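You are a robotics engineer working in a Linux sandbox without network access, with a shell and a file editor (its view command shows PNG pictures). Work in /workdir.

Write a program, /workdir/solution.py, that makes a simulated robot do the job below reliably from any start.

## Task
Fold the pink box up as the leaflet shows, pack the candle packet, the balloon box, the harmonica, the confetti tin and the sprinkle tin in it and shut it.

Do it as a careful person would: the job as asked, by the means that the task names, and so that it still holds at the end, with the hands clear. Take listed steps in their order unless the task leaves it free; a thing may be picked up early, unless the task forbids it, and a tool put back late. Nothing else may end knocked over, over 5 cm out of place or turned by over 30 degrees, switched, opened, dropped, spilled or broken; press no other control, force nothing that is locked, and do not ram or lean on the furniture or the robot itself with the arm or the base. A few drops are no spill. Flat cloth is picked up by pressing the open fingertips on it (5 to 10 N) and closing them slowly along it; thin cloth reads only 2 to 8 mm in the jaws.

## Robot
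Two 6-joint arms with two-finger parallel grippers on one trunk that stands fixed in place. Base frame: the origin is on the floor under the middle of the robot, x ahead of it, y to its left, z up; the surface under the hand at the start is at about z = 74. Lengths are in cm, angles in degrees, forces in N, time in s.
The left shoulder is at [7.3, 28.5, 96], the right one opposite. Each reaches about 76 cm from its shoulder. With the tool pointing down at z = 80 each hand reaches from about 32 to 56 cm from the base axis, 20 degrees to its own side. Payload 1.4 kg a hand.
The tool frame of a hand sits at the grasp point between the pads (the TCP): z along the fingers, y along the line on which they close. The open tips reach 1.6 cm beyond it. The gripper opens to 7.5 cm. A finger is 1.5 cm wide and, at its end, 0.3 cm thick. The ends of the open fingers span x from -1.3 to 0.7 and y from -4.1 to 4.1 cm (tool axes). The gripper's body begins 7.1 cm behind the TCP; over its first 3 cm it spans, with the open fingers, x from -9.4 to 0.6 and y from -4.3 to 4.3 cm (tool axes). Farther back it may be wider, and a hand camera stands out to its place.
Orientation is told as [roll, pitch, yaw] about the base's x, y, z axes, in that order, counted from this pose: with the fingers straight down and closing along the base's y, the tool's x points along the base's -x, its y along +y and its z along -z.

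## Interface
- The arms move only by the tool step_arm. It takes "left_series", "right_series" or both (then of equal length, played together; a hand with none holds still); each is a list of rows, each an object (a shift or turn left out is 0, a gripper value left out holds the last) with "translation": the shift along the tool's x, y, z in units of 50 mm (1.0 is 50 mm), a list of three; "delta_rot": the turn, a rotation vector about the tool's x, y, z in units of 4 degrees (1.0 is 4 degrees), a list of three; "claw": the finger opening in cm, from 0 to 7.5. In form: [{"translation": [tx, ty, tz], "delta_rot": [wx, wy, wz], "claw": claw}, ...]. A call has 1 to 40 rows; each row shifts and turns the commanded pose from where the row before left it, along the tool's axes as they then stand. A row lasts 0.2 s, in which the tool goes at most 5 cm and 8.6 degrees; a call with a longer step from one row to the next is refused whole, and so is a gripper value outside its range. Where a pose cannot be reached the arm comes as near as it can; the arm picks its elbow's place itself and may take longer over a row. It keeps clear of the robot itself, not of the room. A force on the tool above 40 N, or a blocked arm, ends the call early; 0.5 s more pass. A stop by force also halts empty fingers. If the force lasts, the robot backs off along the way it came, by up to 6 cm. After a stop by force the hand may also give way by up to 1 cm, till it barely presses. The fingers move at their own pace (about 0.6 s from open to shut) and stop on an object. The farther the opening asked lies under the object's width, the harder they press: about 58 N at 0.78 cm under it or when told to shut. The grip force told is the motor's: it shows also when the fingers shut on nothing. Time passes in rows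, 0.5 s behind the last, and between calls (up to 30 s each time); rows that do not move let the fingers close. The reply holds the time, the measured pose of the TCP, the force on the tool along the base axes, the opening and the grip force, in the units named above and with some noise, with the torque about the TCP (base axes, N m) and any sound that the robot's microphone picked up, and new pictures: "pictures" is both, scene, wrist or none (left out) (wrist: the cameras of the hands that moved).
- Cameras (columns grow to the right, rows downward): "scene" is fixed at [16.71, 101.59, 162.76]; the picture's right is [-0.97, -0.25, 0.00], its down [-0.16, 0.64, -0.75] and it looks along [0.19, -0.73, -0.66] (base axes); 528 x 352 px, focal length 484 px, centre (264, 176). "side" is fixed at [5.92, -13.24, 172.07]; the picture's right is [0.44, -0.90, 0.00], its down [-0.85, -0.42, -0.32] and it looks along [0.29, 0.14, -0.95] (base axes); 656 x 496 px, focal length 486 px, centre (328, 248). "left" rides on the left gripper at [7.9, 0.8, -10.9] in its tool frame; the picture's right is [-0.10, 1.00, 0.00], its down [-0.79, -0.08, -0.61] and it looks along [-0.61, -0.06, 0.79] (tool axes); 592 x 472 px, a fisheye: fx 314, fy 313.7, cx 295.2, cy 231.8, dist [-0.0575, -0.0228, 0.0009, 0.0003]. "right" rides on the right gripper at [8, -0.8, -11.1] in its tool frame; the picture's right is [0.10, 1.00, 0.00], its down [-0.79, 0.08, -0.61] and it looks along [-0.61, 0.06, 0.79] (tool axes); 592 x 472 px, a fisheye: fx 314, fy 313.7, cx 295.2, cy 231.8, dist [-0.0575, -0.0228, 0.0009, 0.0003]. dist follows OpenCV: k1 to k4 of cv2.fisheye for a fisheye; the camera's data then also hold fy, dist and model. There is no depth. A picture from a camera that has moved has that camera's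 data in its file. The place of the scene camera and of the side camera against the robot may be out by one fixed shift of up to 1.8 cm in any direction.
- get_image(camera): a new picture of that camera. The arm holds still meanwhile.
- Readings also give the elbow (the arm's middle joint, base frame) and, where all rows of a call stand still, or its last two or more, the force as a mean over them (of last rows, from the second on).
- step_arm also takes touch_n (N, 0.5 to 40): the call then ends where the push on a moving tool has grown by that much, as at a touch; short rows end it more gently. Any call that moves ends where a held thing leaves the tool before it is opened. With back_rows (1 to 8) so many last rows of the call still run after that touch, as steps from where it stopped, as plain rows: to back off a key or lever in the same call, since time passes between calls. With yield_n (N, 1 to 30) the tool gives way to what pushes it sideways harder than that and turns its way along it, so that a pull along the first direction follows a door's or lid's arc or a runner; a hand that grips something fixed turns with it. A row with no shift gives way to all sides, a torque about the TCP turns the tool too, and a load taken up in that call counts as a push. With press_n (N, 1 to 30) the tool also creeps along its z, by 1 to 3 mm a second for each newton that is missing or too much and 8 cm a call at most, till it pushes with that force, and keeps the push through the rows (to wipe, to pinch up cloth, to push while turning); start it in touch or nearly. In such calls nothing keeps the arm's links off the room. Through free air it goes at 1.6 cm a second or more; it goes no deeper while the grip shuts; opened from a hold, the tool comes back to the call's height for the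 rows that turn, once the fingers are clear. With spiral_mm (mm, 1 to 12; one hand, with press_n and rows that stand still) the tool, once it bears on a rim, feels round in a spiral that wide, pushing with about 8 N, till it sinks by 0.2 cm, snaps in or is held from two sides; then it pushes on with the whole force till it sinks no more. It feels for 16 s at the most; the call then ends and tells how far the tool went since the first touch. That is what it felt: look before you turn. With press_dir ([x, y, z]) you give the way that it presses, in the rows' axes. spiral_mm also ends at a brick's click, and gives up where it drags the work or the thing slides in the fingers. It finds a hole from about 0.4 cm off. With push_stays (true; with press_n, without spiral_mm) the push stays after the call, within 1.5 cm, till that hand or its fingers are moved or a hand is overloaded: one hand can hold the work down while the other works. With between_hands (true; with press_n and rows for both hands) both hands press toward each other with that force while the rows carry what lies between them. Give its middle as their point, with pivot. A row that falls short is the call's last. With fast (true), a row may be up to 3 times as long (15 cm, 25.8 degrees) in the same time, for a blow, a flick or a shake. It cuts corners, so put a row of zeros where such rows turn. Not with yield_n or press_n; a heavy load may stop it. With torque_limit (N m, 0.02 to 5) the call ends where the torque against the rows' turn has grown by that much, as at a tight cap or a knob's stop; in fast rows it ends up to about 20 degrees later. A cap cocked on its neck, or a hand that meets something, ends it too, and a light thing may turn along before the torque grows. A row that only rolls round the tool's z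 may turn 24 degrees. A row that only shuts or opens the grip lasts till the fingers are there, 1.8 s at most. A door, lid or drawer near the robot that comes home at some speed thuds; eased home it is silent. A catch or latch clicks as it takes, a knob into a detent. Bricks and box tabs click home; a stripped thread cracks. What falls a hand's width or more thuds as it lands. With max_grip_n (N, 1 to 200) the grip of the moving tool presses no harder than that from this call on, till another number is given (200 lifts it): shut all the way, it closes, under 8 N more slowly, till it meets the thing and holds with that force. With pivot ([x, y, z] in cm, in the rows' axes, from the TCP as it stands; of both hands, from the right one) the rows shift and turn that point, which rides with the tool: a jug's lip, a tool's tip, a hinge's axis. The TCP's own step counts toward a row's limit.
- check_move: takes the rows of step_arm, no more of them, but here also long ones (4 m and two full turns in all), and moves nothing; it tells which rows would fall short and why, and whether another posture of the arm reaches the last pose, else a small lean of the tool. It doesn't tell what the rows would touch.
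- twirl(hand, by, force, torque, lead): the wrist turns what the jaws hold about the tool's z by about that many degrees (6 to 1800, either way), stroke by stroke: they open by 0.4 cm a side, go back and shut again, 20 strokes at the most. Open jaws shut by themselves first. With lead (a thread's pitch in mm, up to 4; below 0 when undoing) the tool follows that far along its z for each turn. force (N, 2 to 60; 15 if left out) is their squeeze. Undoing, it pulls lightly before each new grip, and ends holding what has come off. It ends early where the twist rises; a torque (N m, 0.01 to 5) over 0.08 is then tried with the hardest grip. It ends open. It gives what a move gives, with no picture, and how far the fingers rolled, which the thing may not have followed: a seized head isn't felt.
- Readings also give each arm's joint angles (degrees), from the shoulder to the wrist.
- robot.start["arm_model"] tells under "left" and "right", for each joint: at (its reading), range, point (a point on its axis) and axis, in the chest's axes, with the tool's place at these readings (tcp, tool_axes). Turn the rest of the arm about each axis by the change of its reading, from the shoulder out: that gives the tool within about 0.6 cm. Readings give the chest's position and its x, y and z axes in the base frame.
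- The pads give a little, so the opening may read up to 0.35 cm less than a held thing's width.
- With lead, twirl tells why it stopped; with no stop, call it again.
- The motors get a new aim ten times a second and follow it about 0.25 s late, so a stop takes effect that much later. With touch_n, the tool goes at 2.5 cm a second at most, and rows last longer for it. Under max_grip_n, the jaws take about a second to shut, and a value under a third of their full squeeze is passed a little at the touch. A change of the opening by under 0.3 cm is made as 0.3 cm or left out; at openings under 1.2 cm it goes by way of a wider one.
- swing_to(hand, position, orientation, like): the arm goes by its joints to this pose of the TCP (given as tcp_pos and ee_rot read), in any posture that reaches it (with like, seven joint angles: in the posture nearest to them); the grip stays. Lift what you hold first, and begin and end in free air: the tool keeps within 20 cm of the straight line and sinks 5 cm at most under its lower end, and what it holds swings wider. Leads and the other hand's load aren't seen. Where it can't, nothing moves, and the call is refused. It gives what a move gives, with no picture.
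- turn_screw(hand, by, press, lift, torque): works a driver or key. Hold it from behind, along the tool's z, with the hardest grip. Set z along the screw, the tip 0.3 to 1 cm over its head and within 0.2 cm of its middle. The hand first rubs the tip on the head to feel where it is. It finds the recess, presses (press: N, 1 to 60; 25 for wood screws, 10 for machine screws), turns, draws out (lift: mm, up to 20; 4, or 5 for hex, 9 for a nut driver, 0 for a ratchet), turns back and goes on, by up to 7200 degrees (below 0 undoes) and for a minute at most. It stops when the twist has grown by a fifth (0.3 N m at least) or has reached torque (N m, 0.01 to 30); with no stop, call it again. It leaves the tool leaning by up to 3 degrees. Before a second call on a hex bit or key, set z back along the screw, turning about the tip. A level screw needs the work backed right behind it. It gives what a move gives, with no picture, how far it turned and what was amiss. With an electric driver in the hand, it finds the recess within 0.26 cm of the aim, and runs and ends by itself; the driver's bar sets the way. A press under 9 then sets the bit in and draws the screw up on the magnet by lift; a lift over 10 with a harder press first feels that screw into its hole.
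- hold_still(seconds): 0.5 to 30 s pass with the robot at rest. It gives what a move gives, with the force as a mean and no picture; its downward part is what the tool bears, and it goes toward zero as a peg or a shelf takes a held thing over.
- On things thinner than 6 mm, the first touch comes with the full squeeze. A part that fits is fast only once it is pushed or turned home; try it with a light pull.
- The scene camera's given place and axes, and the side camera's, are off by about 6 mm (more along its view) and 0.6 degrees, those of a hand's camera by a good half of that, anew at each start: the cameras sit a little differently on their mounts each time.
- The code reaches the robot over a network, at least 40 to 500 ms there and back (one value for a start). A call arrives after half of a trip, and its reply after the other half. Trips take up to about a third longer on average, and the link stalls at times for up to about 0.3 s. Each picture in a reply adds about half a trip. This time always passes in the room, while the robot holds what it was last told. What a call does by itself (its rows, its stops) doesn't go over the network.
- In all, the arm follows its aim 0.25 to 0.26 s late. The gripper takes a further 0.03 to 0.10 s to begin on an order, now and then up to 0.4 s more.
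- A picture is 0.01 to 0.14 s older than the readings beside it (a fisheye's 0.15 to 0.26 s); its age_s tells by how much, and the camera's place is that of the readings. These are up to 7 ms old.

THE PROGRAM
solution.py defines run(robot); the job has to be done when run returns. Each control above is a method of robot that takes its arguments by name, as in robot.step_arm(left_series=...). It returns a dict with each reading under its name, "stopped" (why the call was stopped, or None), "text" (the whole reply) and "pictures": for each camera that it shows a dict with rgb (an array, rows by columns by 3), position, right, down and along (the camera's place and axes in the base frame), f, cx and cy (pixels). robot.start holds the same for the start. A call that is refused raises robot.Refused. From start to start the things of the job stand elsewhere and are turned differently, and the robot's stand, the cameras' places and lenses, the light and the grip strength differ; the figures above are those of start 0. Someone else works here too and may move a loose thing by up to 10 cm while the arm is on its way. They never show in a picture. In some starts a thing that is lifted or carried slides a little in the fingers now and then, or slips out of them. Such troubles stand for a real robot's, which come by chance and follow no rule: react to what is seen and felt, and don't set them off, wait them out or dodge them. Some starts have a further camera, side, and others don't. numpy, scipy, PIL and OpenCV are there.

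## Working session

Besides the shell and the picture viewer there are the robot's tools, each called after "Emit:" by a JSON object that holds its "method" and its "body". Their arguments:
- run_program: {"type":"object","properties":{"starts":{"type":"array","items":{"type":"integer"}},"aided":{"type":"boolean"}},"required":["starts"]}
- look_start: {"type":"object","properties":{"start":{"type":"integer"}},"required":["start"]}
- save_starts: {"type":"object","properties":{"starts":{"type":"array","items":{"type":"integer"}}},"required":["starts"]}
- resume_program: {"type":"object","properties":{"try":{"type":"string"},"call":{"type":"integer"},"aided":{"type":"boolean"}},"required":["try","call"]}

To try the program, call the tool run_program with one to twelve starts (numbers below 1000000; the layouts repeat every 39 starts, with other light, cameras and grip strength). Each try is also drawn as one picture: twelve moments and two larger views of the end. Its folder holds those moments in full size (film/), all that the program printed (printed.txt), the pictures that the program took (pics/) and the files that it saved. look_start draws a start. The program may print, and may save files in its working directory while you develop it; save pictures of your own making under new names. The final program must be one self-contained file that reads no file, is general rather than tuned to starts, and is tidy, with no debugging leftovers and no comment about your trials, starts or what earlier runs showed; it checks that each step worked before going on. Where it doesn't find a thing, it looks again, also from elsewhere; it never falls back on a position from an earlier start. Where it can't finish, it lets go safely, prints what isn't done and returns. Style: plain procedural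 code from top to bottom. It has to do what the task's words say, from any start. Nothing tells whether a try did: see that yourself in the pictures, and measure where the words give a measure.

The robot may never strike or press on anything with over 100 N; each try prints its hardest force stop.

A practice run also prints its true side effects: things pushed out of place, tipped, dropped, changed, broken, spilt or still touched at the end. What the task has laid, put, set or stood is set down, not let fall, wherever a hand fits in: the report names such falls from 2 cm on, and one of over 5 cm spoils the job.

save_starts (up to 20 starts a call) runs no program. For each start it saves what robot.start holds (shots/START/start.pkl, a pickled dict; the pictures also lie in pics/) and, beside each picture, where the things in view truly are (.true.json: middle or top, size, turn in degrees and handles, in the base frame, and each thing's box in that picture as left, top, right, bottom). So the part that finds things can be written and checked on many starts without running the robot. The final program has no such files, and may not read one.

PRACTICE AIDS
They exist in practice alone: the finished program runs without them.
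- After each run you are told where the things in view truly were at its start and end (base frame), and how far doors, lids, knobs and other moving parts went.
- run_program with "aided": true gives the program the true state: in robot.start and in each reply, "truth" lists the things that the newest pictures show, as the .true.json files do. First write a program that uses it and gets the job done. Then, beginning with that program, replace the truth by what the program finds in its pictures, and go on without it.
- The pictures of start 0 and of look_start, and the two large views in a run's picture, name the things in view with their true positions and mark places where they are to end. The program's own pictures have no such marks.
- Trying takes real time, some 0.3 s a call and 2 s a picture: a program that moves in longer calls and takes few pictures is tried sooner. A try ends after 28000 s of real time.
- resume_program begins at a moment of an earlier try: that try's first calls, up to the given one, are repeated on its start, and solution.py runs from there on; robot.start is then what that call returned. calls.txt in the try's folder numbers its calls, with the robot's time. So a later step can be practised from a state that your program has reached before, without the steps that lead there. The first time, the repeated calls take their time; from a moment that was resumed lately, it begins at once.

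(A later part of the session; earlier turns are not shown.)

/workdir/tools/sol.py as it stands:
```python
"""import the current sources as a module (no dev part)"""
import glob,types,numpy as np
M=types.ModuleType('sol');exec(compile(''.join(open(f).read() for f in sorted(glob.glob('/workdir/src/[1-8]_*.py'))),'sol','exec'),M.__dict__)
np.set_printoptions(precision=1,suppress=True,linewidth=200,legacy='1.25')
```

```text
truly, at the start (base frame, cm): pink box middle [38.6, 8.0, 74.1], turned 23.0 degrees; candle packet middle [37.0, -23.8, 74.8], turned 62.0 degrees; pink box inside top [38.5, 8.1, 74.3], turned 23.0 degrees; balloon box middle [44.8, -15.0, 74.9], turned 171.0 degrees; harmonica middle [25.4, -13.9, 74.8], turned -43.0 degrees; confetti tin middle [34.0, -14.5, 74.8], turned -162.0 degrees; sprinkle tin middle [58.5, -3.7, 74.9], turned 11.0 degrees; pink box back wall middle [35.1, 15.9, 74.1], turned to -0.0 degrees (shut 90.0, open 0.0); pink box left back ear middle [24.5, 11.3, 74.1], turned to 0.0 degrees (shut 90.0, open 0.0); pink box left side middle [27.9, 3.4, 74.1], turned to 0.0 degrees (shut 90.0, open 0.0); pink box lid middle [31.9, 23.3, 74.1], turned to -0.0 degrees (shut 90.0, open 0.0); pink box left lid wing middle [22.1, 19.4, 74.1], turned to 0.0 degrees (shut 90.0, open 0.0); pink box front wall middle [42.0, 0.1, 74.1], turned to -0.0 degrees (shut 90.0, open 0.0); pink box left front ear middle [31.4, -4.6, 74.1], turned to 0.0 degrees (shut 90.0, open 0.0); pink box wall top middle [42.9, -2.0, 74.1], turned to -0.0 degrees (shut 90.0, open 0.0); pink box right back ear middle [45.8, 20.4, 74.1], turned to 0.0 degrees (shut 90.0, open 0.0)
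truly, at the end (base frame, cm): pink box middle [40.2, 2.4, 74.1], turned 11.0 degrees; candle packet middle [44.4, 1.2, 75.1], turned 101.0 degrees; pink box inside top [40.2, 2.6, 74.3], turned 11.0 degrees; balloon box middle [34.6, 3.1, 75.2], turned 100.0 degrees; harmonica middle [36.3, -1.2, 75.1], turned -169.0 degrees; confetti tin middle [44.1, 6.3, 75.1], turned -77.0 degrees; sprinkle tin middle [39.8, 5.5, 75.2], turned 30.0 degrees; pink box back wall middle [39.0, 9.1, 76.1], turned to 87.0 degrees (shut 90.0, open 0.0); pink box left back ear middle [31.7, 7.3, 76.1], turned to 89.4 degrees (shut 90.0, open 0.0); pink box right back ear middle [46.3, 10.0, 76.1], turned to 89.3 degrees (shut 90.0, open 0.0); leaflet middle [66.1, 29.7, 87.3], turned -78.0 degrees; pink box left front ear middle [34.3, -5.1, 76.1], turned to 89.5 degrees (shut 90.0, open 0.0); pink box wall top middle [41.4, -3.8, 78.1], turned to 89.7 degrees (shut 90.0, open 0.0); pink box lid middle [40.1, 3.1, 77.7], turned to 96.1 degrees (shut 90.0, open 0.0); pink box front wall middle [41.4, -4.2, 76.1], turned to 89.2 degrees (shut 90.0, open 0.0); pink box inner wall middle [41.3, -3.5, 76.1], turned to 89.2 degrees (shut 90.0, open 0.0)
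truly, parts that move: pink box back wall turns from 90 (shut) to 0 (open) degrees: -0 at the start, -0.1 to 90.7 on the way, 87 at the end; pink box left back ear turns from 90 (shut) to 0 (open) degrees: 0 at the start, 0 to 172 on the way, 89.4 at the end; pink box left side turns from 90 (shut) to 0 (open) degrees: 0 at the start, 0 to 89.7 on the way, 89.7 at the end; pink box lid turns from 90 (shut) to 0 (open) degrees: -0 at the start, -1.1 to 96.1 on the way, 96.1 at the end; pink box left lid wing turns from 90 (shut) to 0 (open) degrees: 0 at the start, 0 to 91.3 on the way, 88.4 at the end; pink box front wall turns from 90 (shut) to 0 (open) degrees: -0 at the start, -0 to 90.9 on the way, 89.2 at the end; pink box left front ear turns from 90 (shut) to 0 (open) degrees: 0 at the start, 0 to 106 on the way, 89.5 at the end; pink box wall top turns from 90 (shut) to 0 (open) degrees: -0 at the start, -0 to 89.9 on the way, 89.7 at the end
end 512 {'sL': 90, 'sR': 90, 'feL': 90, 'feR': 90, 'top': 90, 'fr': 89, 'in': 89, 'flap': 84, 'wR': 91, 'wL': 86, 'beR': 95, 'beL': 92, 'back': 85, 'lid': 92}

start 73: the program ran to its end; ended at 1376 s after 566 calls; force stops 0; side effects: none; picture: runs/131_start73/film.png
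truly, at the start (base frame, cm): pink box middle [48.1, 20.3, 74.1], turned 14.0 degrees; candle packet middle [52.8, -18.8, 74.8], turned -154.0 degrees; pink box inside top [48.1, 20.5, 74.3], turned 14.0 degrees; balloon box middle [64.6, -15.8, 74.9], turned 105.0 degrees; harmonica middle [33.4, -9.5, 74.8], turned -93.0 degrees; confetti tin middle [46.6, -4.1, 74.8], turned -14.0 degrees; sprinkle tin middle [67.6, -2.2, 74.9], turned 164.0 degrees; pink box left front ear middle [39.0, 9.0, 74.1], turned to 0.0 degrees (shut 90.0, open 0.0); pink box left side middle [36.8, 17.5, 74.1], turned to 0.0 degrees (shut 90.0, open 0.0); pink box left back ear middle [34.8, 25.8, 74.1], turned to 0.0 degrees (shut 90.0, open 0.0); pink box inner wall middle [51.3, 7.6, 74.1], turned to 0.0 degrees (shut 90.0, open 0.0); pink box front wall middle [50.2, 12.0, 74.1], turned to -0.0 degrees (shut 90.0, open 0.0); pink box wall top middle [50.8, 9.8, 74.1], turned to -0.0 degrees (shut 90.0, open 0.0); pink box left lid wing middle [33.7, 34.2, 74.1], turned to 0.0 degrees (shut 90.0, open 0.0); pink box back wall middle [46.0, 28.7, 74.1], turned to -0.0 degrees (shut 90.0, open 0.0); pink box lid middle [44.0, 36.6, 74.1], turned to -0.0 degrees (shut 90.0, open 0.0)
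truly, at the end (base frame, cm): pink box middle [40.4, 3.1, 74.1], turned 8.0 degrees; candle packet middle [44.3, 1.7, 75.1], turned -82.0 degrees; pink box inside top [40.4, 3.2, 74.3], turned 8.0 degrees; balloon box middle [34.8, 4.1, 75.2], turned 99.0 degrees; harmonica middle [36.4, -0.2, 75.1], turned -171.0 degrees; confetti tin middle [44.6, 7.0, 75.1], turned 78.0 degrees; sprinkle tin middle [39.8, 6.5, 75.2], turned -161.0 degrees; pink box back wall middle [39.4, 9.7, 76.1], turned to 87.0 degrees (shut 90.0, open 0.0); pink box left back ear middle [32.1, 8.3, 76.1], turned to 89.4 degrees (shut 90.0, open 0.0); pink box right back ear middle [46.9, 10.4, 76.1], turned to 89.3 degrees (shut 90.0, open 0.0); pink box left front ear middle [34.2, -4.3, 76.1], turned to 89.5 degrees (shut 90.0, open 0.0); pink box lid middle [40.3, 3.8, 77.7], turned to 96.0 degrees (shut 90.0, open 0.0); pink box wall top middle [41.3, -3.2, 78.0], turned to 90.8 degrees (shut 90.0, open 0.0); pink box left lid wing middle [31.2, 2.2, 76.3], turned to 88.4 degrees (shut 90.0, open 0.0); pink box front wall middle [41.4, -3.6, 76.1], turned to 89.2 degrees (shut 90.0, open 0.0); pink box left side middle [30.9, 1.7, 76.1], turned to 89.7 degrees (shut 90.0, open 0.0)
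truly, parts that move: pink box left front ear turns from 90 (shut) to 0 (open) degrees: 0 at the start, 0 to 112.9 on the way, 89.5 at the end; pink box left side turns from 90 (shut) to 0 (open) degrees: 0 at the start, 0 to 89.7 on the way, 89.7 at the end; pink box left back ear turns from 90 (shut) to 0 (open) degrees: 0 at the start, 0 to 172 on the way, 89.4 at the end; pink box inner wall turns from 90 (shut) to 0 (open) degrees: 0 at the start, -2.6 to 108.9 on the way, 88.2 at the end; pink box front wall turns from 90 (shut) to 0 (open) degrees: -0 at the start, -0.1 to 92.1 on the way, 89.2 at the end; pink box wall top turns from 90 (shut) to 0 (open) degrees: -0 at the start, -0 to 95.5 on the way, 90.8 at the end; pink box left lid wing turns from 90 (shut) to 0 (open) degrees: 0 at the start, 0 to 90.1 on the way, 88.4 at the end; pink box back wall turns from 90 (shut) to 0 (open) degrees: -0 at the start, -0.4 to 90.7 on the way, 87 at the end
end 566 {'sL': 90, 'sR': 90, 'feL': 90, 'feR': 90, 'top': 90, 'fr': 88, 'in': 89, 'flap': 84, 'wR': 93, 'wL': 86, 'beR': 93, 'beL': 93, 'back': 86, 'lid': 91}

start 74: the program ran to its end; ended at 1285 s after 518 calls; force stops 0; side effects: none; picture: runs/131_start74/film.png
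truly, at the start (base frame, cm): pink box middle [40.7, 4.7, 74.1], turned 14.0 degrees; candle packet middle [32.0, -19.2, 74.8], turned -130.0 degrees; pink box inside top [40.6, 4.9, 74.3], turned 14.0 degrees; balloon box middle [42.7, -21.8, 74.9], turned 4.0 degrees; harmonica middle [38.5, -31.6, 74.8], turned -1.0 degrees; confetti tin middle [59.4, -16.5, 74.8], turned 159.0 degrees; sprinkle tin middle [50.8, -19.1, 74.9], turned -72.0 degrees; pink box left side middle [29.4, 1.9, 74.1], turned to 0.0 degrees (shut 90.0, open 0.0); pink box left back ear middle [27.4, 10.2, 74.1], turned to 0.0 degrees (shut 90.0, open 0.0); pink box left front ear middle [31.6, -6.6, 74.1], turned to 0.0 degrees (shut 90.0, open 0.0); pink box back wall middle [38.6, 13.1, 74.1], turned to -0.0 degrees (shut 90.0, open 0.0); pink box left lid wing middle [26.2, 18.6, 74.1], turned to 0.0 degrees (shut 90.0, open 0.0); pink box front wall middle [42.8, -3.7, 74.1], turned to -0.0 degrees (shut 90.0, open 0.0); pink box wall top middle [43.3, -5.9, 74.1], turned to -0.0 degrees (shut 90.0, open 0.0); pink box inner wall middle [43.9, -8.1, 74.1], turned to 0.0 degrees (shut 90.0, open 0.0); pink box lid middle [36.6, 20.9, 74.1], turned to -0.0 degrees (shut 90.0, open 0.0)
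truly, at the end (base frame, cm): pink box middle [40.5, 2.1, 74.1], turned 10.0 degrees; candle packet middle [44.6, 0.9, 75.1], turned -80.0 degrees; pink box inside top [40.5, 2.3, 74.3], turned 10.0 degrees; balloon box middle [34.7, 2.9, 75.2], turned 100.0 degrees; harmonica middle [37.1, -1.1, 75.1], turned 10.0 degrees; confetti tin middle [44.9, 6.3, 75.1], turned -117.0 degrees; sprinkle tin middle [40.0, 5.4, 75.2], turned -61.0 degrees; pink box back wall middle [39.4, 8.8, 76.1], turned to 87.0 degrees (shut 90.0, open 0.0); pink box left back ear middle [32.1, 7.1, 76.1], turned to 89.3 degrees (shut 90.0, open 0.0); pink box right back ear middle [46.7, 9.7, 76.1], turned to 89.3 degrees (shut 90.0, open 0.0); pink box left front ear middle [34.5, -5.4, 76.1], turned to 89.5 degrees (shut 90.0, open 0.0); pink box wall top middle [41.6, -4.1, 78.0], turned to 91.0 degrees (shut 90.0, open 0.0); pink box front wall middle [41.7, -4.4, 76.1], turned to 89.2 degrees (shut 90.0, open 0.0); pink box lid middle [40.4, 2.8, 77.7], turned to 96.1 degrees (shut 90.0, open 0.0); pink box inner wall middle [41.6, -3.7, 76.1], turned to 88.0 degrees (shut 90.0, open 0.0); pink box lid flap middle [41.5, -3.3, 75.9], turned to 83.3 degrees (shut 90.0, open 0.0)
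truly, parts that move: pink box left side turns from 90 (shut) to 0 (open) degrees: 0 at the start, 0 to 90.7 on the way, 89.7 at the end; pink box left back ear turns from 90 (shut) to 0 (open) degrees: 0 at the start, 0 to 172 on the way, 89.3 at the end; pink box left front ear turns from 90 (shut) to 0 (open) degrees: 0 at the start, 0 to 117.7 on the way, 89.5 at the end; pink box back wall turns from 90 (shut) to 0 (open) degrees: -0 at the start, -0.1 to 90.7 on the way, 87 at the end; pink box left lid wing turns from 90 (shut) to 0 (open) degrees: 0 at the start, 0 to 96.4 on the way, 88.3 at the end; pink box front wall turns from 90 (shut) to 0 (open) degrees: -0 at the start, -0 to 94.8 on the way, 89.2 at the end; pink box wall top turns from 90 (shut) to 0 (open) degrees: -0 at the start, -0 to 98.5 on the way, 91 at the end; pink box inner wall turns from 90 (shut) to 0 (open) degrees: 0 at the start, -3.5 to 108.7 on the way, 88 at the end
end 518 {'sL': 91, 'sR': 90, 'feL': 90, 'feR': 90, 'top': 90, 'fr': 89, 'in': 89, 'flap': 84, 'wR': 92, 'wL': 87, 'beR': 95, 'beL': 92, 'back': 85, 'lid': 93}

start 75: the program ran to its end; ended at 1298 s after 528 calls; force stops 0; side effects: none; picture: runs/131_start75/film.png
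truly, at the start (base frame, cm): pink box middle [39.3, 12.9, 74.1], turned -30.0 degrees; candle packet middle [32.3, -21.5, 74.8], turned -77.0 degrees; pink box inside top [39.4, 13.0, 74.3], turned -30.0 degrees; balloon box middle [28.1, -9.7, 74.9], turned 108.0 degrees; harmonica middle [51.3, -26.6, 74.8], turned 47.0 degrees; confetti tin middle [53.8, -10.1, 74.8], turned 130.0 degrees; sprinkle tin middle [44.3, -12.0, 74.9], turned -84.0 degrees; pink box left front ear middle [24.9, 11.0, 74.1], turned to 0.0 degrees (shut 90.0, open 0.0); pink box inner wall middle [32.8, 1.4, 74.1], turned to 0.0 degrees (shut 90.0, open 0.0); pink box wall top middle [33.9, 3.4, 74.1], turned to -0.0 degrees (shut 90.0, open 0.0); pink box front wall middle [35.0, 5.4, 74.1], turned to -0.0 degrees (shut 90.0, open 0.0); pink box right front ear middle [45.0, -0.4, 74.1], turned to 0.0 degrees (shut 90.0, open 0.0); pink box left side middle [29.2, 18.6, 74.1], turned to 0.0 degrees (shut 90.0, open 0.0); pink box left back ear middle [33.4, 26.0, 74.1], turned to 0.0 degrees (shut 90.0, open 0.0); pink box right side middle [49.4, 7.1, 74.1], turned to 0.0 degrees (shut 90.0, open 0.0); pink box back wall middle [43.5, 20.4, 74.1], turned to -0.0 degrees (shut 90.0, open 0.0)
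truly, at the end (base frame, cm): pink box middle [40.6, 2.1, 74.1], turned 10.0 degrees; candle packet middle [44.9, 1.0, 75.1], turned -80.0 degrees; pink box inside top [40.5, 2.3, 74.3], turned 10.0 degrees; balloon box middle [34.9, 2.9, 75.2], turned -79.0 degrees; harmonica middle [37.0, -1.2, 75.1], turned 11.0 degrees; confetti tin middle [44.6, 6.2, 75.1], turned -132.0 degrees; sprinkle tin middle [39.9, 5.6, 75.2], turned -73.0 degrees; pink box back wall middle [39.4, 8.8, 76.1], turned to 87.0 degrees (shut 90.0, open 0.0); pink box left back ear middle [32.1, 7.0, 76.1], turned to 89.4 degrees (shut 90.0, open 0.0); pink box right back ear middle [46.7, 9.7, 76.1], turned to 89.3 degrees (shut 90.0, open 0.0); pink box left front ear middle [34.6, -5.4, 76.1], turned to 89.5 degrees (shut 90.0, open 0.0); pink box wall top middle [41.7, -4.1, 78.1], turned to 90.2 degrees (shut 90.0, open 0.0); pink box front wall middle [41.8, -4.5, 76.1], turned to 89.2 degrees (shut 90.0, open 0.0); pink box lid middle [40.4, 2.8, 77.7], turned to 96.1 degrees (shut 90.0, open 0.0); pink box inner wall middle [41.6, -3.8, 76.1], turned to 88.7 degrees (shut 90.0, open 0.0); pink box lid flap middle [41.6, -3.3, 75.9], turned to 83.3 degrees (shut 90.0, open 0.0)
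truly, parts that move: pink box left front ear turns from 90 (shut) to 0 (open) degrees: 0 at the start, 0 to 107.1 on the way, 89.5 at the end; pink box inner wall turns from 90 (shut) to 0 (open) degrees: 0 at the start, -2.5 to 109.5 on the way, 88.7 at the end; pink box wall top turns from 90 (shut) to 0 (open) degrees: -0 at the start, -0 to 90.3 on the way, 90.2 at the end; pink box front wall turns from 90 (shut) to 0 (open) degrees: -0 at the start, -0 to 91.1 on the way, 89.2 at the end; pink box right front ear turns from 90 (shut) to 0 (open) degrees: 0 at the start, 0 to 105.7 on the way, 89.5 at the end; pink box left side turns from 90 (shut) to 0 (open) degrees: 0 at the start, 0 to 89.7 on the way, 89.7 at the end; pink box left back ear turns from 90 (shut) to 0 (open) degrees: 0 at the start, 0 to 172 on the way, 89.4 at the end; pink box right side turns from 90 (shut) to 0 (open) degrees: 0 at the start, 0 to 91 on the way, 90.6 at the end
end 528 {'sL': 91, 'sR': 90, 'feL': 90, 'feR': 90, 'top': 90, 'fr': 89, 'in': 89, 'flap': 84, 'wR': 91, 'wL': 86, 'beR': 93, 'beL': 92, 'back': 85, 'lid': 92}

start 76: the program ran to its end; ended at 1359 s after 556 calls; force stops 2, the hardest at 55 N; side effects: none; picture: runs/131_start76/film.png
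truly, at the start (base frame, cm): pink box middle [50.3, 18.0, 74.1], turned -9.0 degrees; candle packet middle [38.4, -11.0, 74.8], turned 86.0 degrees; pink box inside top [50.3, 18.1, 74.3], turned -9.0 degrees; balloon box middle [51.5, -16.7, 74.9], turned 99.0 degrees; harmonica middle [44.3, -30.4, 74.8], turned 100.0 degrees; confetti tin middle [49.1, -6.0, 74.8], turned -11.0 degrees; sprinkle tin middle [67.2, -6.8, 74.9], turned 113.0 degrees; pink box left front ear middle [37.5, 11.2, 74.1], turned to 0.0 degrees (shut 90.0, open 0.0); pink box left side middle [38.8, 19.8, 74.1], turned to 0.0 degrees (shut 90.0, open 0.0); pink box inner wall middle [48.2, 5.0, 74.1], turned to 0.0 degrees (shut 90.0, open 0.0); pink box wall top middle [48.6, 7.2, 74.1], turned to -0.0 degrees (shut 90.0, open 0.0); pink box front wall middle [48.9, 9.4, 74.1], turned to -0.0 degrees (shut 90.0, open 0.0); pink box left back ear middle [40.2, 28.2, 74.1], turned to 0.0 degrees (shut 90.0, open 0.0); pink box back wall middle [51.7, 26.5, 74.1], turned to -0.0 degrees (shut 90.0, open 0.0); pink box left lid wing middle [42.5, 36.4, 74.1], turned to 0.0 degrees (shut 90.0, open 0.0); pink box right front ear middle [60.4, 7.5, 74.1], turned to 0.0 degrees (shut 90.0, open 0.0)
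truly, at the end (base frame, cm): pink box middle [40.7, 2.6, 74.1], turned 11.0 degrees; candle packet middle [44.8, 1.4, 75.1], turned 101.0 degrees; pink box inside top [40.7, 2.8, 74.3], turned 11.0 degrees; balloon box middle [35.0, 3.3, 75.2], turned 102.0 degrees; harmonica middle [36.7, -1.0, 75.1], turned -169.0 degrees; confetti tin middle [44.7, 6.5, 75.1], turned 76.0 degrees; sprinkle tin middle [39.9, 6.0, 75.2], turned 140.0 degrees; pink box back wall middle [39.4, 9.2, 76.1], turned to 87.0 degrees (shut 90.0, open 0.0); pink box left back ear middle [32.2, 7.4, 76.1], turned to 89.5 degrees (shut 90.0, open 0.0); pink box right back ear middle [46.8, 10.2, 76.1], turned to 89.5 degrees (shut 90.0, open 0.0); pink box left front ear middle [34.8, -5.0, 76.1], turned to 89.5 degrees (shut 90.0, open 0.0); pink box lid middle [40.6, 3.3, 77.7], turned to 96.0 degrees (shut 90.0, open 0.0); pink box wall top middle [41.9, -3.6, 78.1], turned to 90.7 degrees (shut 90.0, open 0.0); pink box front wall middle [42.0, -4.0, 76.1], turned to 89.2 degrees (shut 90.0, open 0.0); pink box inner wall middle [41.8, -3.3, 76.1], turned to 88.3 degrees (shut 90.0, open 0.0); pink box left lid wing middle [31.5, 1.4, 76.3], turned to 88.7 degrees (shut 90.0, open 0.0)
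truly, parts that move: pink box left front ear turns from 90 (shut) to 0 (open) degrees: 0 at the start, 0 to 117.8 on the way, 89.5 at the end; pink box left side turns from 90 (shut) to 0 (open) degrees: 0 at the start, 0 to 89.9 on the way, 89.7 at the end; pink box inner wall turns from 90 (shut) to 0 (open) degrees: 0 at the start, -3.9 to 108.8 on the way, 88.3 at the end; pink box wall top turns from 90 (shut) to 0 (open) degrees: -0 at the start, -0 to 96.7 on the way, 90.7 at the end; pink box front wall turns from 90 (shut) to 0 (open) degrees: -0 at the start, -0 to 90.7 on the way, 89.2 at the end; pink box left back ear turns from 90 (shut) to 0 (open) degrees: 0 at the start, 0 to 172 on the way, 89.5 at the end; pink box back wall turns from 90 (shut) to 0 (open) degrees: -0 at the start, -0.1 to 90.7 on the way, 87 at the end; pink box left lid wing turns from 90 (shut) to 0 (open) degrees: 0 at the start, 0 to 90.7 on the way, 88.7 at the end
end 556 {'sL': 91, 'sR': 90, 'feL': 90, 'feR': 90, 'top': 90, 'fr': 89, 'in': 89, 'flap': 84, 'wR': 87, 'wL': 91, 'beR': 93, 'beL': 93, 'back': 86, 'lid': 91}

start 77: the program ran to its end; ended at 1399 s after 569 calls; force stops 1, the hardest at 40 N; side effects: none; picture: runs/131_start77/film.png
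truly, at the start (base frame, cm): pink box middle [46.7, 13.3, 74.1], turned 0.0 degrees; candle packet middle [41.3, -15.9, 74.8], turned 79.0 degrees; pink box inside top [46.7, 13.5, 74.3], turned 0.0 degrees; balloon box middle [55.6, -26.4, 74.9], turned -102.0 degrees; harmonica middle [51.8, -10.2, 74.8], turned -109.0 degrees; confetti tin middle [64.5, -19.0, 74.8], turned -152.0 degrees; sprinkle tin middle [42.6, -8.2, 74.9], turned -101.0 degrees; pink box left side middle [35.1, 13.2, 74.1], turned to 0.0 degrees (shut 90.0, open 0.0); pink box left front ear middle [35.2, 4.5, 74.1], turned to 0.0 degrees (shut 90.0, open 0.0); pink box left back ear middle [35.1, 21.8, 74.1], turned to 0.0 degrees (shut 90.0, open 0.0); pink box front wall middle [46.7, 4.7, 74.1], turned to -0.0 degrees (shut 90.0, open 0.0); pink box wall top middle [46.8, 2.4, 74.1], turned to -0.0 degrees (shut 90.0, open 0.0); pink box inner wall middle [46.8, 0.1, 74.1], turned to 0.0 degrees (shut 90.0, open 0.0); pink box left lid wing middle [36.0, 30.2, 74.1], turned to 0.0 degrees (shut 90.0, open 0.0); pink box back wall middle [46.7, 21.9, 74.1], turned to -0.0 degrees (shut 90.0, open 0.0); pink box lid middle [46.7, 30.0, 74.1], turned to -0.0 degrees (shut 90.0, open 0.0)
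truly, at the end (base frame, cm): pink box middle [41.0, 4.0, 74.1], turned 10.0 degrees; candle packet middle [44.8, 2.8, 75.1], turned 101.0 degrees; pink box inside top [40.9, 4.1, 74.3], turned 10.0 degrees; balloon box middle [35.3, 4.9, 75.2], turned -80.0 degrees; harmonica middle [37.0, 0.6, 75.1], turned -170.0 degrees; confetti tin middle [45.1, 7.7, 75.1], turned -68.0 degrees; sprinkle tin middle [40.2, 7.4, 75.2], turned -71.0 degrees; pink box back wall middle [39.8, 10.6, 76.1], turned to 87.0 degrees (shut 90.0, open 0.0); pink box left back ear middle [32.5, 8.9, 76.1], turned to 89.4 degrees (shut 90.0, open 0.0); pink box right back ear middle [47.1, 11.5, 76.1], turned to 89.3 degrees (shut 90.0, open 0.0); pink box lid middle [40.8, 4.7, 77.7], turned to 96.1 degrees (shut 90.0, open 0.0); pink box left front ear middle [35.0, -3.5, 76.1], turned to 89.5 degrees (shut 90.0, open 0.0); pink box left lid wing middle [31.8, 2.9, 76.3], turned to 88.6 degrees (shut 90.0, open 0.0); pink box left side middle [31.4, 2.3, 76.1], turned to 89.7 degrees (shut 90.0, open 0.0); pink box right lid wing middle [49.9, 6.1, 76.3], turned to 89.0 degrees (shut 90.0, open 0.0); pink box wall top middle [42.1, -2.3, 78.1], turned to 90.4 degrees (shut 90.0, open 0.0)
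truly, parts that move: pink box left side turns from 90 (shut) to 0 (open) degrees: 0 at the start, 0 to 90.6 on the way, 89.7 at the end; pink box left front ear turns from 90 (shut) to 0 (open) degrees: 0 at the start, 0 to 118.9 on the way, 89.5 at the end; pink box left back ear turns from 90 (shut) to 0 (open) degrees: 0 at the start, 0 to 172 on the way, 89.4 at the end; pink box front wall turns from 90 (shut) to 0 (open) degrees: -0 at the start, -0 to 91 on the way, 89.2 at the end; pink box wall top turns from 90 (shut) to 0 (open) degrees: -0 at the start, -0 to 93.1 on the way, 90.4 at the end; pink box inner wall turns from 90 (shut) to 0 (open) degrees: 0 at the start, -2.7 to 109 on the way, 88.6 at the end; pink box left lid wing turns from 90 (shut) to 0 (open) degrees: 0 at the start, 0 to 92 on the way, 88.6 at the end; pink box back wall turns from 90 (shut) to 0 (open) degrees: -0 at the start, -0.1 to 90.7 on the way, 87 at the end
end 569 {'sL': 91, 'sR': 90, 'feL': 90, 'feR': 90, 'top': 90, 'fr': 89, 'in': 89, 'flap': 84, 'wR': 90, 'wL': 91, 'beR': 95, 'beL': 93, 'back': 85, 'lid': 93}

start 183: the program ran to its end; ended at 1081 s after 351 calls; force stops 2, the hardest at 43 N; side effects: none; picture: runs/131_start183/film.png
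truly, at the start (base frame, cm): pink box middle [52.2, 7.9, 74.1], turned -31.0 degrees; candle packet middle [40.2, -17.9, 74.8], turned -82.0 degrees; pink box inside top [52.3, 8.1, 74.3], turned -31.0 degrees; balloon box middle [54.1, -18.9, 74.9], turned -130.0 degrees; harmonica middle [35.4, -6.2, 74.8], turned -176.0 degrees; confetti tin middle [35.1, -25.1, 74.8], turned -19.0 degrees; sprinkle tin middle [42.3, -30.7, 74.9], turned 160.0 degrees; pink box left front ear middle [37.8, 6.3, 74.1], turned to 0.0 degrees (shut 90.0, open 0.0); pink box left side middle [42.2, 13.8, 74.1], turned to 0.0 degrees (shut 90.0, open 0.0); pink box left back ear middle [46.6, 21.2, 74.1], turned to 0.0 degrees (shut 90.0, open 0.0); pink box front wall middle [47.8, 0.5, 74.1], turned to -0.0 degrees (shut 90.0, open 0.0); pink box wall top middle [46.7, -1.5, 74.1], turned to -0.0 degrees (shut 90.0, open 0.0); pink box inner wall middle [45.5, -3.4, 74.1], turned to 0.0 degrees (shut 90.0, open 0.0); pink box back wall middle [56.6, 15.3, 74.1], turned to -0.0 degrees (shut 90.0, open 0.0); pink box left lid wing middle [51.8, 28.0, 74.1], turned to 0.0 degrees (shut 90.0, open 0.0); pink box right front ear middle [57.7, -5.5, 74.1], turned to 0.0 degrees (shut 90.0, open 0.0)
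truly, at the end (base frame, cm): pink box middle [40.7, 15.6, 74.2], turned 0.0 degrees; candle packet middle [40.2, -17.9, 74.8], turned -82.0 degrees; pink box inside top [40.7, 15.8, 74.3], turned 0.0 degrees; balloon box middle [54.1, -18.9, 74.9], turned -130.0 degrees; harmonica middle [31.9, -13.5, 74.8], turned -147.0 degrees; confetti tin middle [35.1, -25.1, 74.8], turned -19.0 degrees; sprinkle tin middle [42.3, -30.7, 74.9], turned 160.0 degrees; pink box left lid wing middle [30.1, 32.6, 74.2], turned to 0.1 degrees (shut 90.0, open 0.0); pink box lid flap middle [40.7, 40.0, 74.2], turned to 0.0 degrees (shut 90.0, open 0.0); pink box lid middle [40.7, 32.4, 74.2], turned to 0.0 degrees (shut 90.0, open 0.0); pink box left back ear middle [29.8, 24.2, 75.7], turned to 0.0 degrees (shut 90.0, open 0.0); pink box back wall middle [40.7, 24.3, 74.2], turned to -0.0 degrees (shut 90.0, open 0.0); pink box right lid wing middle [51.3, 32.6, 74.2], turned to 0.1 degrees (shut 90.0, open 0.0); pink box left side middle [29.8, 15.6, 75.7], turned to 52.0 degrees (shut 90.0, open 0.0); pink box right back ear middle [51.5, 24.2, 75.7], turned to 0.2 degrees (shut 90.0, open 0.0); pink box left front ear middle [31.5, 8.2, 77.0], turned to 62.9 degrees (shut 90.0, open 0.0)
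truly, parts that move: pink box left front ear turns from 90 (shut) to 0 (open) degrees: 0 at the start, 0 to 116.6 on the way, 62.9 at the end; pink box left side turns from 90 (shut) to 0 (open) degrees: 0 at the start, 0 to 89.1 on the way, 52 at the end; pink box left back ear turns from 90 (shut) to 0 (open) degrees: 0 at the start, 0 to 0 on the way, 0 at the end; pink box front wall turns from 90 (shut) to 0 (open) degrees: -0 at the start, -0 to 91.5 on the way, 50.8 at the end; pink box wall top turns from 90 (shut) to 0 (open) degrees: -0 at the start, -0 to 52.8 on the way, 45.6 at the end; pink box inner wall turns from 90 (shut) to 0 (open) degrees: 0 at the start, -3.7 to 3.2 on the way, 1.4 at the end; pink box back wall turns from 90 (shut) to 0 (open) degrees: -0 at the start, -0.2 to 2.6 on the way, -0 at the end; pink box left lid wing turns from 90 (shut) to 0 (open) degrees: 0 at the start, 0 to 0.1 on the way, 0.1 at the end
FAILED in close_front 347 locking the front wall

start 70: the program ran to its end; ended at 1601 s after 623 calls; force stops 1, the hardest at 40 N; side effects: none; picture: runs/131_start70/film.png
truly, at the start (base frame, cm): pink box middle [53.1, 26.2, 74.1], turned -36.0 degrees; candle packet middle [56.5, -17.8, 74.8], turned 40.0 degrees; pink box inside top [53.2, 26.3, 74.3], turned -36.0 degrees; balloon box middle [59.4, -1.1, 74.9], turned 91.0 degrees; harmonica middle [45.6, -3.7, 74.8], turned 171.0 degrees; confetti tin middle [43.2, -19.8, 74.8], turned -99.0 degrees; sprinkle tin middle [66.9, 2.7, 74.9], turned 46.0 degrees; pink box left front ear middle [38.5, 26.0, 74.1], turned to 0.0 degrees (shut 90.0, open 0.0); pink box inner wall middle [45.2, 15.6, 74.1], turned to 0.0 degrees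 (shut 90.0, open 0.0); pink box wall top middle [46.6, 17.4, 74.1], turned to -0.0 degrees (shut 90.0, open 0.0); pink box front wall middle [47.9, 19.2, 74.1], turned to -0.0 degrees (shut 90.0, open 0.0); pink box left side middle [43.7, 33.1, 74.1], turned to 0.0 degrees (shut 90.0, open 0.0); pink box right front ear middle [57.2, 12.2, 74.1], turned to 0.0 degrees (shut 90.0, open 0.0); pink box left back ear middle [48.8, 39.9, 74.1], turned to 0.0 degrees (shut 90.0, open 0.0); pink box right side middle [62.4, 19.3, 74.1], turned to 0.0 degrees (shut 90.0, open 0.0); pink box back wall middle [58.2, 33.1, 74.1], turned to -0.0 degrees (shut 90.0, open 0.0)
truly, at the end (base frame, cm): pink box middle [40.6, 2.5, 74.1], turned 10.0 degrees; candle packet middle [44.8, 1.3, 75.1], turned 100.0 degrees; pink box inside top [40.6, 2.6, 74.3], turned 10.0 degrees; balloon box middle [35.3, 3.4, 75.2], turned 99.0 degrees; harmonica middle [37.1, -0.8, 75.1], turned -171.0 degrees; confetti tin middle [44.6, 6.5, 75.1], turned -15.0 degrees; sprinkle tin middle [40.1, 5.8, 75.2], turned 29.0 degrees; pink box back wall middle [39.5, 9.1, 76.1], turned to 87.0 degrees (shut 90.0, open 0.0); pink box left back ear middle [32.2, 7.5, 76.1], turned to 89.3 degrees (shut 90.0, open 0.0); pink box right back ear middle [46.8, 10.0, 76.1], turned to 89.3 degrees (shut 90.0, open 0.0); pink box left front ear middle [34.5, -5.0, 76.1], turned to 89.5 degrees (shut 90.0, open 0.0); pink box wall top middle [41.7, -3.8, 78.0], turned to 90.8 degrees (shut 90.0, open 0.0); pink box lid middle [40.5, 3.2, 77.7], turned to 96.1 degrees (shut 90.0, open 0.0); pink box front wall middle [41.7, -4.1, 76.1], turned to 89.2 degrees (shut 90.0, open 0.0); pink box inner wall middle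 [41.6, -3.4, 76.1], turned to 88.1 degrees (shut 90.0, open 0.0); pink box left lid wing middle [31.4, 1.4, 76.3], turned to 87.8 degrees (shut 90.0, open 0.0)
truly, parts that move: pink box left front ear turns from 90 (shut) to 0 (open) degrees: 0 at the start, 0 to 119.7 on the way, 89.5 at the end; pink box inner wall turns from 90 (shut) to 0 (open) degrees: 0 at the start, -3.6 to 108.8 on the way, 88.1 at the end; pink box wall top turns from 90 (shut) to 0 (open) degrees: -0 at the start, -0 to 96.8 on the way, 90.8 at the end; pink box front wall turns from 90 (shut) to 0 (open) degrees: -0 at the start, -0 to 91.1 on the way, 89.2 at the end; pink box left side turns from 90 (shut) to 0 (open) degrees: 0 at the start, 0 to 90 on the way, 89.7 at the end; pink box right front ear turns from 90 (shut) to 0 (open) degrees: 0 at the start, 0 to 113.4 on the way, 89.5 at the end; pink box left back ear turns from 90 (shut) to 0 (open) degrees: 0 at the start, 0 to 172 on the way, 89.3 at the end; pink box right side turns from 90 (shut) to 0 (open) degrees: 0 at the start, 0 to 91.6 on the way, 90.1 at the end
end 623 {'sL': 90, 'sR': 90, 'feL': 90, 'feR': 90, 'top': 90, 'fr': 89, 'in': 89, 'flap': 84, 'wR': 91, 'wL': 86, 'beR': 94, 'beL': 92, 'back': 84, 'lid': 93}

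start 72: the program ran to its end; ended at 1513 s after 597 calls; force stops 2, the hardest at 40 N; side effects: none; picture: runs/131_start72/film.png
truly, at the start (base frame, cm): pink box middle [46.0, 4.4, 74.1], turned -6.0 degrees; candle packet middle [47.9, -18.8, 74.8], turned 176.0 degrees; pink box inside top [46.0, 4.6, 74.3], turned -6.0 degrees; balloon box middle [60.4, -28.7, 74.9], turned 13.0 degrees; harmonica middle [61.9, -12.5, 74.8], turned 174.0 degrees; confetti tin middle [63.1, -5.4, 74.8], turned -173.0 degrees; sprinkle tin middle [72.1, -8.4, 74.9], turned 31.0 degrees; pink box inner wall middle [44.6, -8.7, 74.1], turned to 0.0 degrees (shut 90.0, open 0.0); pink box left front ear middle [33.5, -3.0, 74.1], turned to 0.0 degrees (shut 90.0, open 0.0); pink box wall top middle [44.8, -6.5, 74.1], turned to -0.0 degrees (shut 90.0, open 0.0); pink box left side middle [34.4, 5.6, 74.1], turned to 0.0 degrees (shut 90.0, open 0.0); pink box front wall middle [45.0, -4.2, 74.1], turned to -0.0 degrees (shut 90.0, open 0.0); pink box left back ear middle [35.4, 14.1, 74.1], turned to 0.0 degrees (shut 90.0, open 0.0); pink box left lid wing middle [37.2, 22.4, 74.1], turned to 0.0 degrees (shut 90.0, open 0.0); pink box right front ear middle [56.6, -5.5, 74.1], turned to 0.0 degrees (shut 90.0, open 0.0); pink box back wall middle [46.9, 13.0, 74.1], turned to -0.0 degrees (shut 90.0, open 0.0)
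truly, at the end (base frame, cm): pink box middle [41.8, 2.8, 74.1], turned 10.0 degrees; candle packet middle [47.9, -18.8, 74.8], turned 176.0 degrees; pink box inside top [41.8, 2.9, 74.3], turned 10.0 degrees; balloon box middle [60.4, -28.7, 74.9], turned 13.0 degrees; harmonica middle [61.9, -12.5, 74.8], turned 174.0 degrees; confetti tin middle [40.2, -13.7, 74.8], turned -147.0 degrees; sprinkle tin middle [46.1, -27.9, 74.9], turned 4.0 degrees; pink box lid flap middle [38.7, 19.9, 87.1], turned to 67.2 degrees (shut 90.0, open 0.0); pink box lid middle [39.4, 16.4, 81.2], turned to 5.7 degrees (shut 90.0, open 0.0); pink box left lid wing middle [30.4, 13.9, 82.4], turned to 89.0 degrees (shut 90.0, open 0.0); pink box right lid wing middle [48.5, 17.1, 82.4], turned to 91.8 degrees (shut 90.0, open 0.0); pink box back wall middle [40.4, 10.8, 75.4], turned to 41.2 degrees (shut 90.0, open 0.0); pink box left back ear middle [33.4, 7.6, 76.1], turned to 90.8 degrees (shut 90.0, open 0.0); pink box right back ear middle [48.0, 10.2, 76.1], turned to 91.6 degrees (shut 90.0, open 0.0); pink box left front ear middle [35.8, -4.8, 76.1], turned to 89.5 degrees (shut 90.0, open 0.0); pink box wall top middle [43.0, -3.5, 78.1], turned to 90.3 degrees (shut 90.0, open 0.0)
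truly, parts that move: pink box inner wall turns from 90 (shut) to 0 (open) degrees: 0 at the start, -4.2 to 108.6 on the way, 88.7 at the end; pink box left front ear turns from 90 (shut) to 0 (open) degrees: 0 at the start, 0 to 116.8 on the way, 89.5 at the end; pink box wall top turns from 90 (shut) to 0 (open) degrees: -0 at the start, -0 to 90.4 on the way, 90.3 at the end; pink box left side turns from 90 (shut) to 0 (open) degrees: 0 at the start, 0 to 94.6 on the way, 89.3 at the end; pink box front wall turns from 90 (shut) to 0 (open) degrees: -0 at the start, -0 to 90.9 on the way, 89.2 at the end; pink box left back ear turns from 90 (shut) to 0 (open) degrees: 0 at the start, 0 to 172 on the way, 90.8 at the end; pink box left lid wing turns from 90 (shut) to 0 (open) degrees: 0 at the start, 0 to 90.9 on the way, 89 at the end; pink box right front ear turns from 90 (shut) to 0 (open) degrees: 0 at the start, -0.1 to 113.1 on the way, 89.5 at the end
FAILED in pack_all 593 packing the candle packet
```

```bash
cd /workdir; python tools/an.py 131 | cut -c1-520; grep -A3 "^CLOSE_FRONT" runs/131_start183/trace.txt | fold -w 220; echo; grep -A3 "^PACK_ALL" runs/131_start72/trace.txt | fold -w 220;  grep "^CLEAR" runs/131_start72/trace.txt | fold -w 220
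```

```text
64: raise_sid:strokex10 | stroke(sideL):FORCE | fold_fron:sweep_earx3 | sweep_ear(R):FORCE | crease_ho:strokex5 | push_lid[548 @41,3/10 again]
65: stroke(sideL)[112 sL=47 @44,26/1 again] | stroke(sideL)[117 sL=59 again] | crease_ho:strokex5 | crease_li:prisex7 | stroke(wingL):FORCE | stroke(wingL):FORCE
67: clear_way:move_thingx6 | move_thing(confetti tin):row 3 (row 3: the arm would meet the robot's bo | move_thing(confetti tin):row 2 (row 2: the arm would meet the robot's bo | move_thing(confetti tin):row 3 (row 3: the arm would meet the robot's bo | stroke(sideL):FORCE | push_lid[541 @41,3/11 again]
68: push_lid[469 @41,3/10 again]
70: raise_sid:strokex10 | crease_li:prisex12 | stroke(wingL):FORCE | hook_front[590 flap=66(56) q200/146 again]
72: raise_sid:strokex10 | crease_ho:strokex6 | stroke(hood):FORCE | hold_front:FORCE | scan_table:the candle packet is not where it was seen | scan_table:the candle packet is not where it was seen | scan_table:the candle packet is not where it was seen | scan_table:the candle packet is not where it was seen | scan_table:the candle packet is not where it was seen | FAILED packing the candle packet ['pack_all', 'insist', 'act
73: fold_fron:sweep_earx3 | crease_ho:strokex5 | crease_li:prisex4 | tuck_ear(L)[404 @40,12/0 q153/135 again] | pack_all:move_thingx7 | move_thing(candle packet):the candle packet is not between the fingers | hook_front[531 flap=69(54) @40,4/9 e0.8 q178/157 again]
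74: raise_sid:strokex9 | stroke(sideL)[61 sL=20 @40,5/14 again] | stroke(sideL)[66 sL=35 @41,5/14 again] | stroke(sideL)[72 sL=34 again] | stroke(sideL)[77 sL=52 again] | crease_ho:strokex5 | lift_lid[368 q180/96 again] | move_thing(balloon box):the balloon box is not between the fingers
75: push_lid[486 lid=-5(6) again] | hook_front[495 @40,3/11 again]
76: raise_sid:strokex9 | stroke(sideR):FORCE | crease_ho:strokex5 | crease_li:strokex15 | stroke(wingR):FORCE
77: raise_sid:strokex9 | stroke(sideR):FORCE | raise_bac:tuck_earx4 | move_thing(harmonica):the harmonica is not between the fingers
183: raise_sid:strokex14 | stroke(sideL):FORCE | fold_fron:sweep_earx3 | sweep_ear(R):FORCE | crease_ho:strokex5 | close_fro:carryx2 | close_fro:stand_near_sidex4 | stand_near_side[263 fr=48(87) in=20(3) feL=61(105) feR=61(105)] | stand_near_side:the front wall has slipped off the finger | stand_near_side[287 fr=48(84) in=20(3) feL=61(102) feR=61(102) @41,16/0] | stand_near_side:the front wall has slipped off the finger | stand_near_side[316 fr=48(87) in=20(3) feL=61(104) feR=61(104)] | stand_near_side:the front wa
CLOSE_FRONT 211: carry(sideL) [213 @41,30/1 e0.9] [216 sL=55 @41,14/1 e0.7] c c c c c c c c c anchor crease_front swing(right) >77 hold_front stand_near_side [263 fr=48(87) in=20(3) feL=61(105) feR=61(105)] { locking the
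 front wall: the front wall has slipped off the finger } recover [273 @41,15/0] anchor [275 @41,16/1] hold_front [278 @41,15/0] stand_near_side [287 fr=48(84) in=20(3) feL=61(102) feR=61(102) @41,16/0] { locking the fron
t wall: the front wall has slipped off the finger } recover [297 @41,16/-0] carry(sideL) [299 @41,16/0] [302 sL=55 @41,14/1] anchor [304 @41,14/2] hold_front [307 @41,14/1] stand_near_side [316 fr=48(87) in=20(3) feL=61(
104) feR=61(104)] { locking the front wall: the front wall has slipped off the finger } recover [326 @41,15/0] anchor hold_front stand_near_side [340 fr=48(85) feL=61(103) feR=61(102) @41,15/-0] { locking the front wall:
 the front wall has slipped off the finger } recover 
FAILED locking the front wall ['close_front', 'insist'] recover 

PACK_ALL 470: [473 @42,3/10] (har0.4) move_thing(candle packet) (con0.6 har1.2) scan_table (spr0.4 can0.2 bal0.1 har0.8) (con0.6 har1.1) scan_table (spr0.4 can0.2 bal0.1 har0.7) (con0.5 har1.0) scan_table (can0.2 bal0.1 
har0.9) (har1.0) scan_table (can0.2 bal0.0 har0.9) { packing the candle packet: the candle packet is not where it was seen } recover move_thing(candle packet) (har1.0) scan_table (can0.2 bal0.1 har0.9) (har1.1) scan_tabl
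e (spr0.4 can0.2 bal0.2 har0.9) (con0.5 har1.0) scan_table (can0.2 bal0.2 har0.8) (har1.1) scan_table (can0.2 bal0.1 har0.7) { packing the candle packet: the candle packet is not where it was seen } recover move_thing(ca
ndle packet) (har1.1) scan_table (spr0.4 can0.2 bal0.1 har0.8) (har1.1) scan_table (can0.2 bal0.1 har0.7) (har1.1) scan_table (can0.2 bal0.1 har0.9) (har1.1) scan_table (spr0.4 can0.2 bal0.1 har0.8) { packing the candle 
packet: the candle packet is not where it was seen } recover move_thing(candle packet) (har1.0) scan_table (can0.2 bal0.1 har0.8) (har1.0) scan_table (can0.2 bal0.1 har0.7) (har1.1) scan_table (can0.2 bal0.2 har0.8) (har
1.1) scan_table (can0.2 bal0.1 har0.8) { packing the candle packet: the candle packet is not where it was seen } recover move_thing(candle packet) (har1.0) scan_table (can0.2 bal0.2 har0.8) (con0.5 har1.1) scan_table (ca
n0.2 bal0.1 har0.7) (con0.5 har1.0) scan_table (can0.2 bal0.1 har0.7) (har1.1) scan_table (can0.2 bal0.1 har0.7) { packing the candle packet: the candle packet is not where it was seen } recover 
FAILED packing the candle packet ['pack_all', 'insist', 'action', 'pack', 'insist'] recover 
CLEAR_WAY 45: move_thing(sprinkle tin) (spr0.2 con0.4) (spr0.7) move_thing(confetti tin) (con0.1 har0.3) (spr0.5 can0.6 con0.4) 
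```

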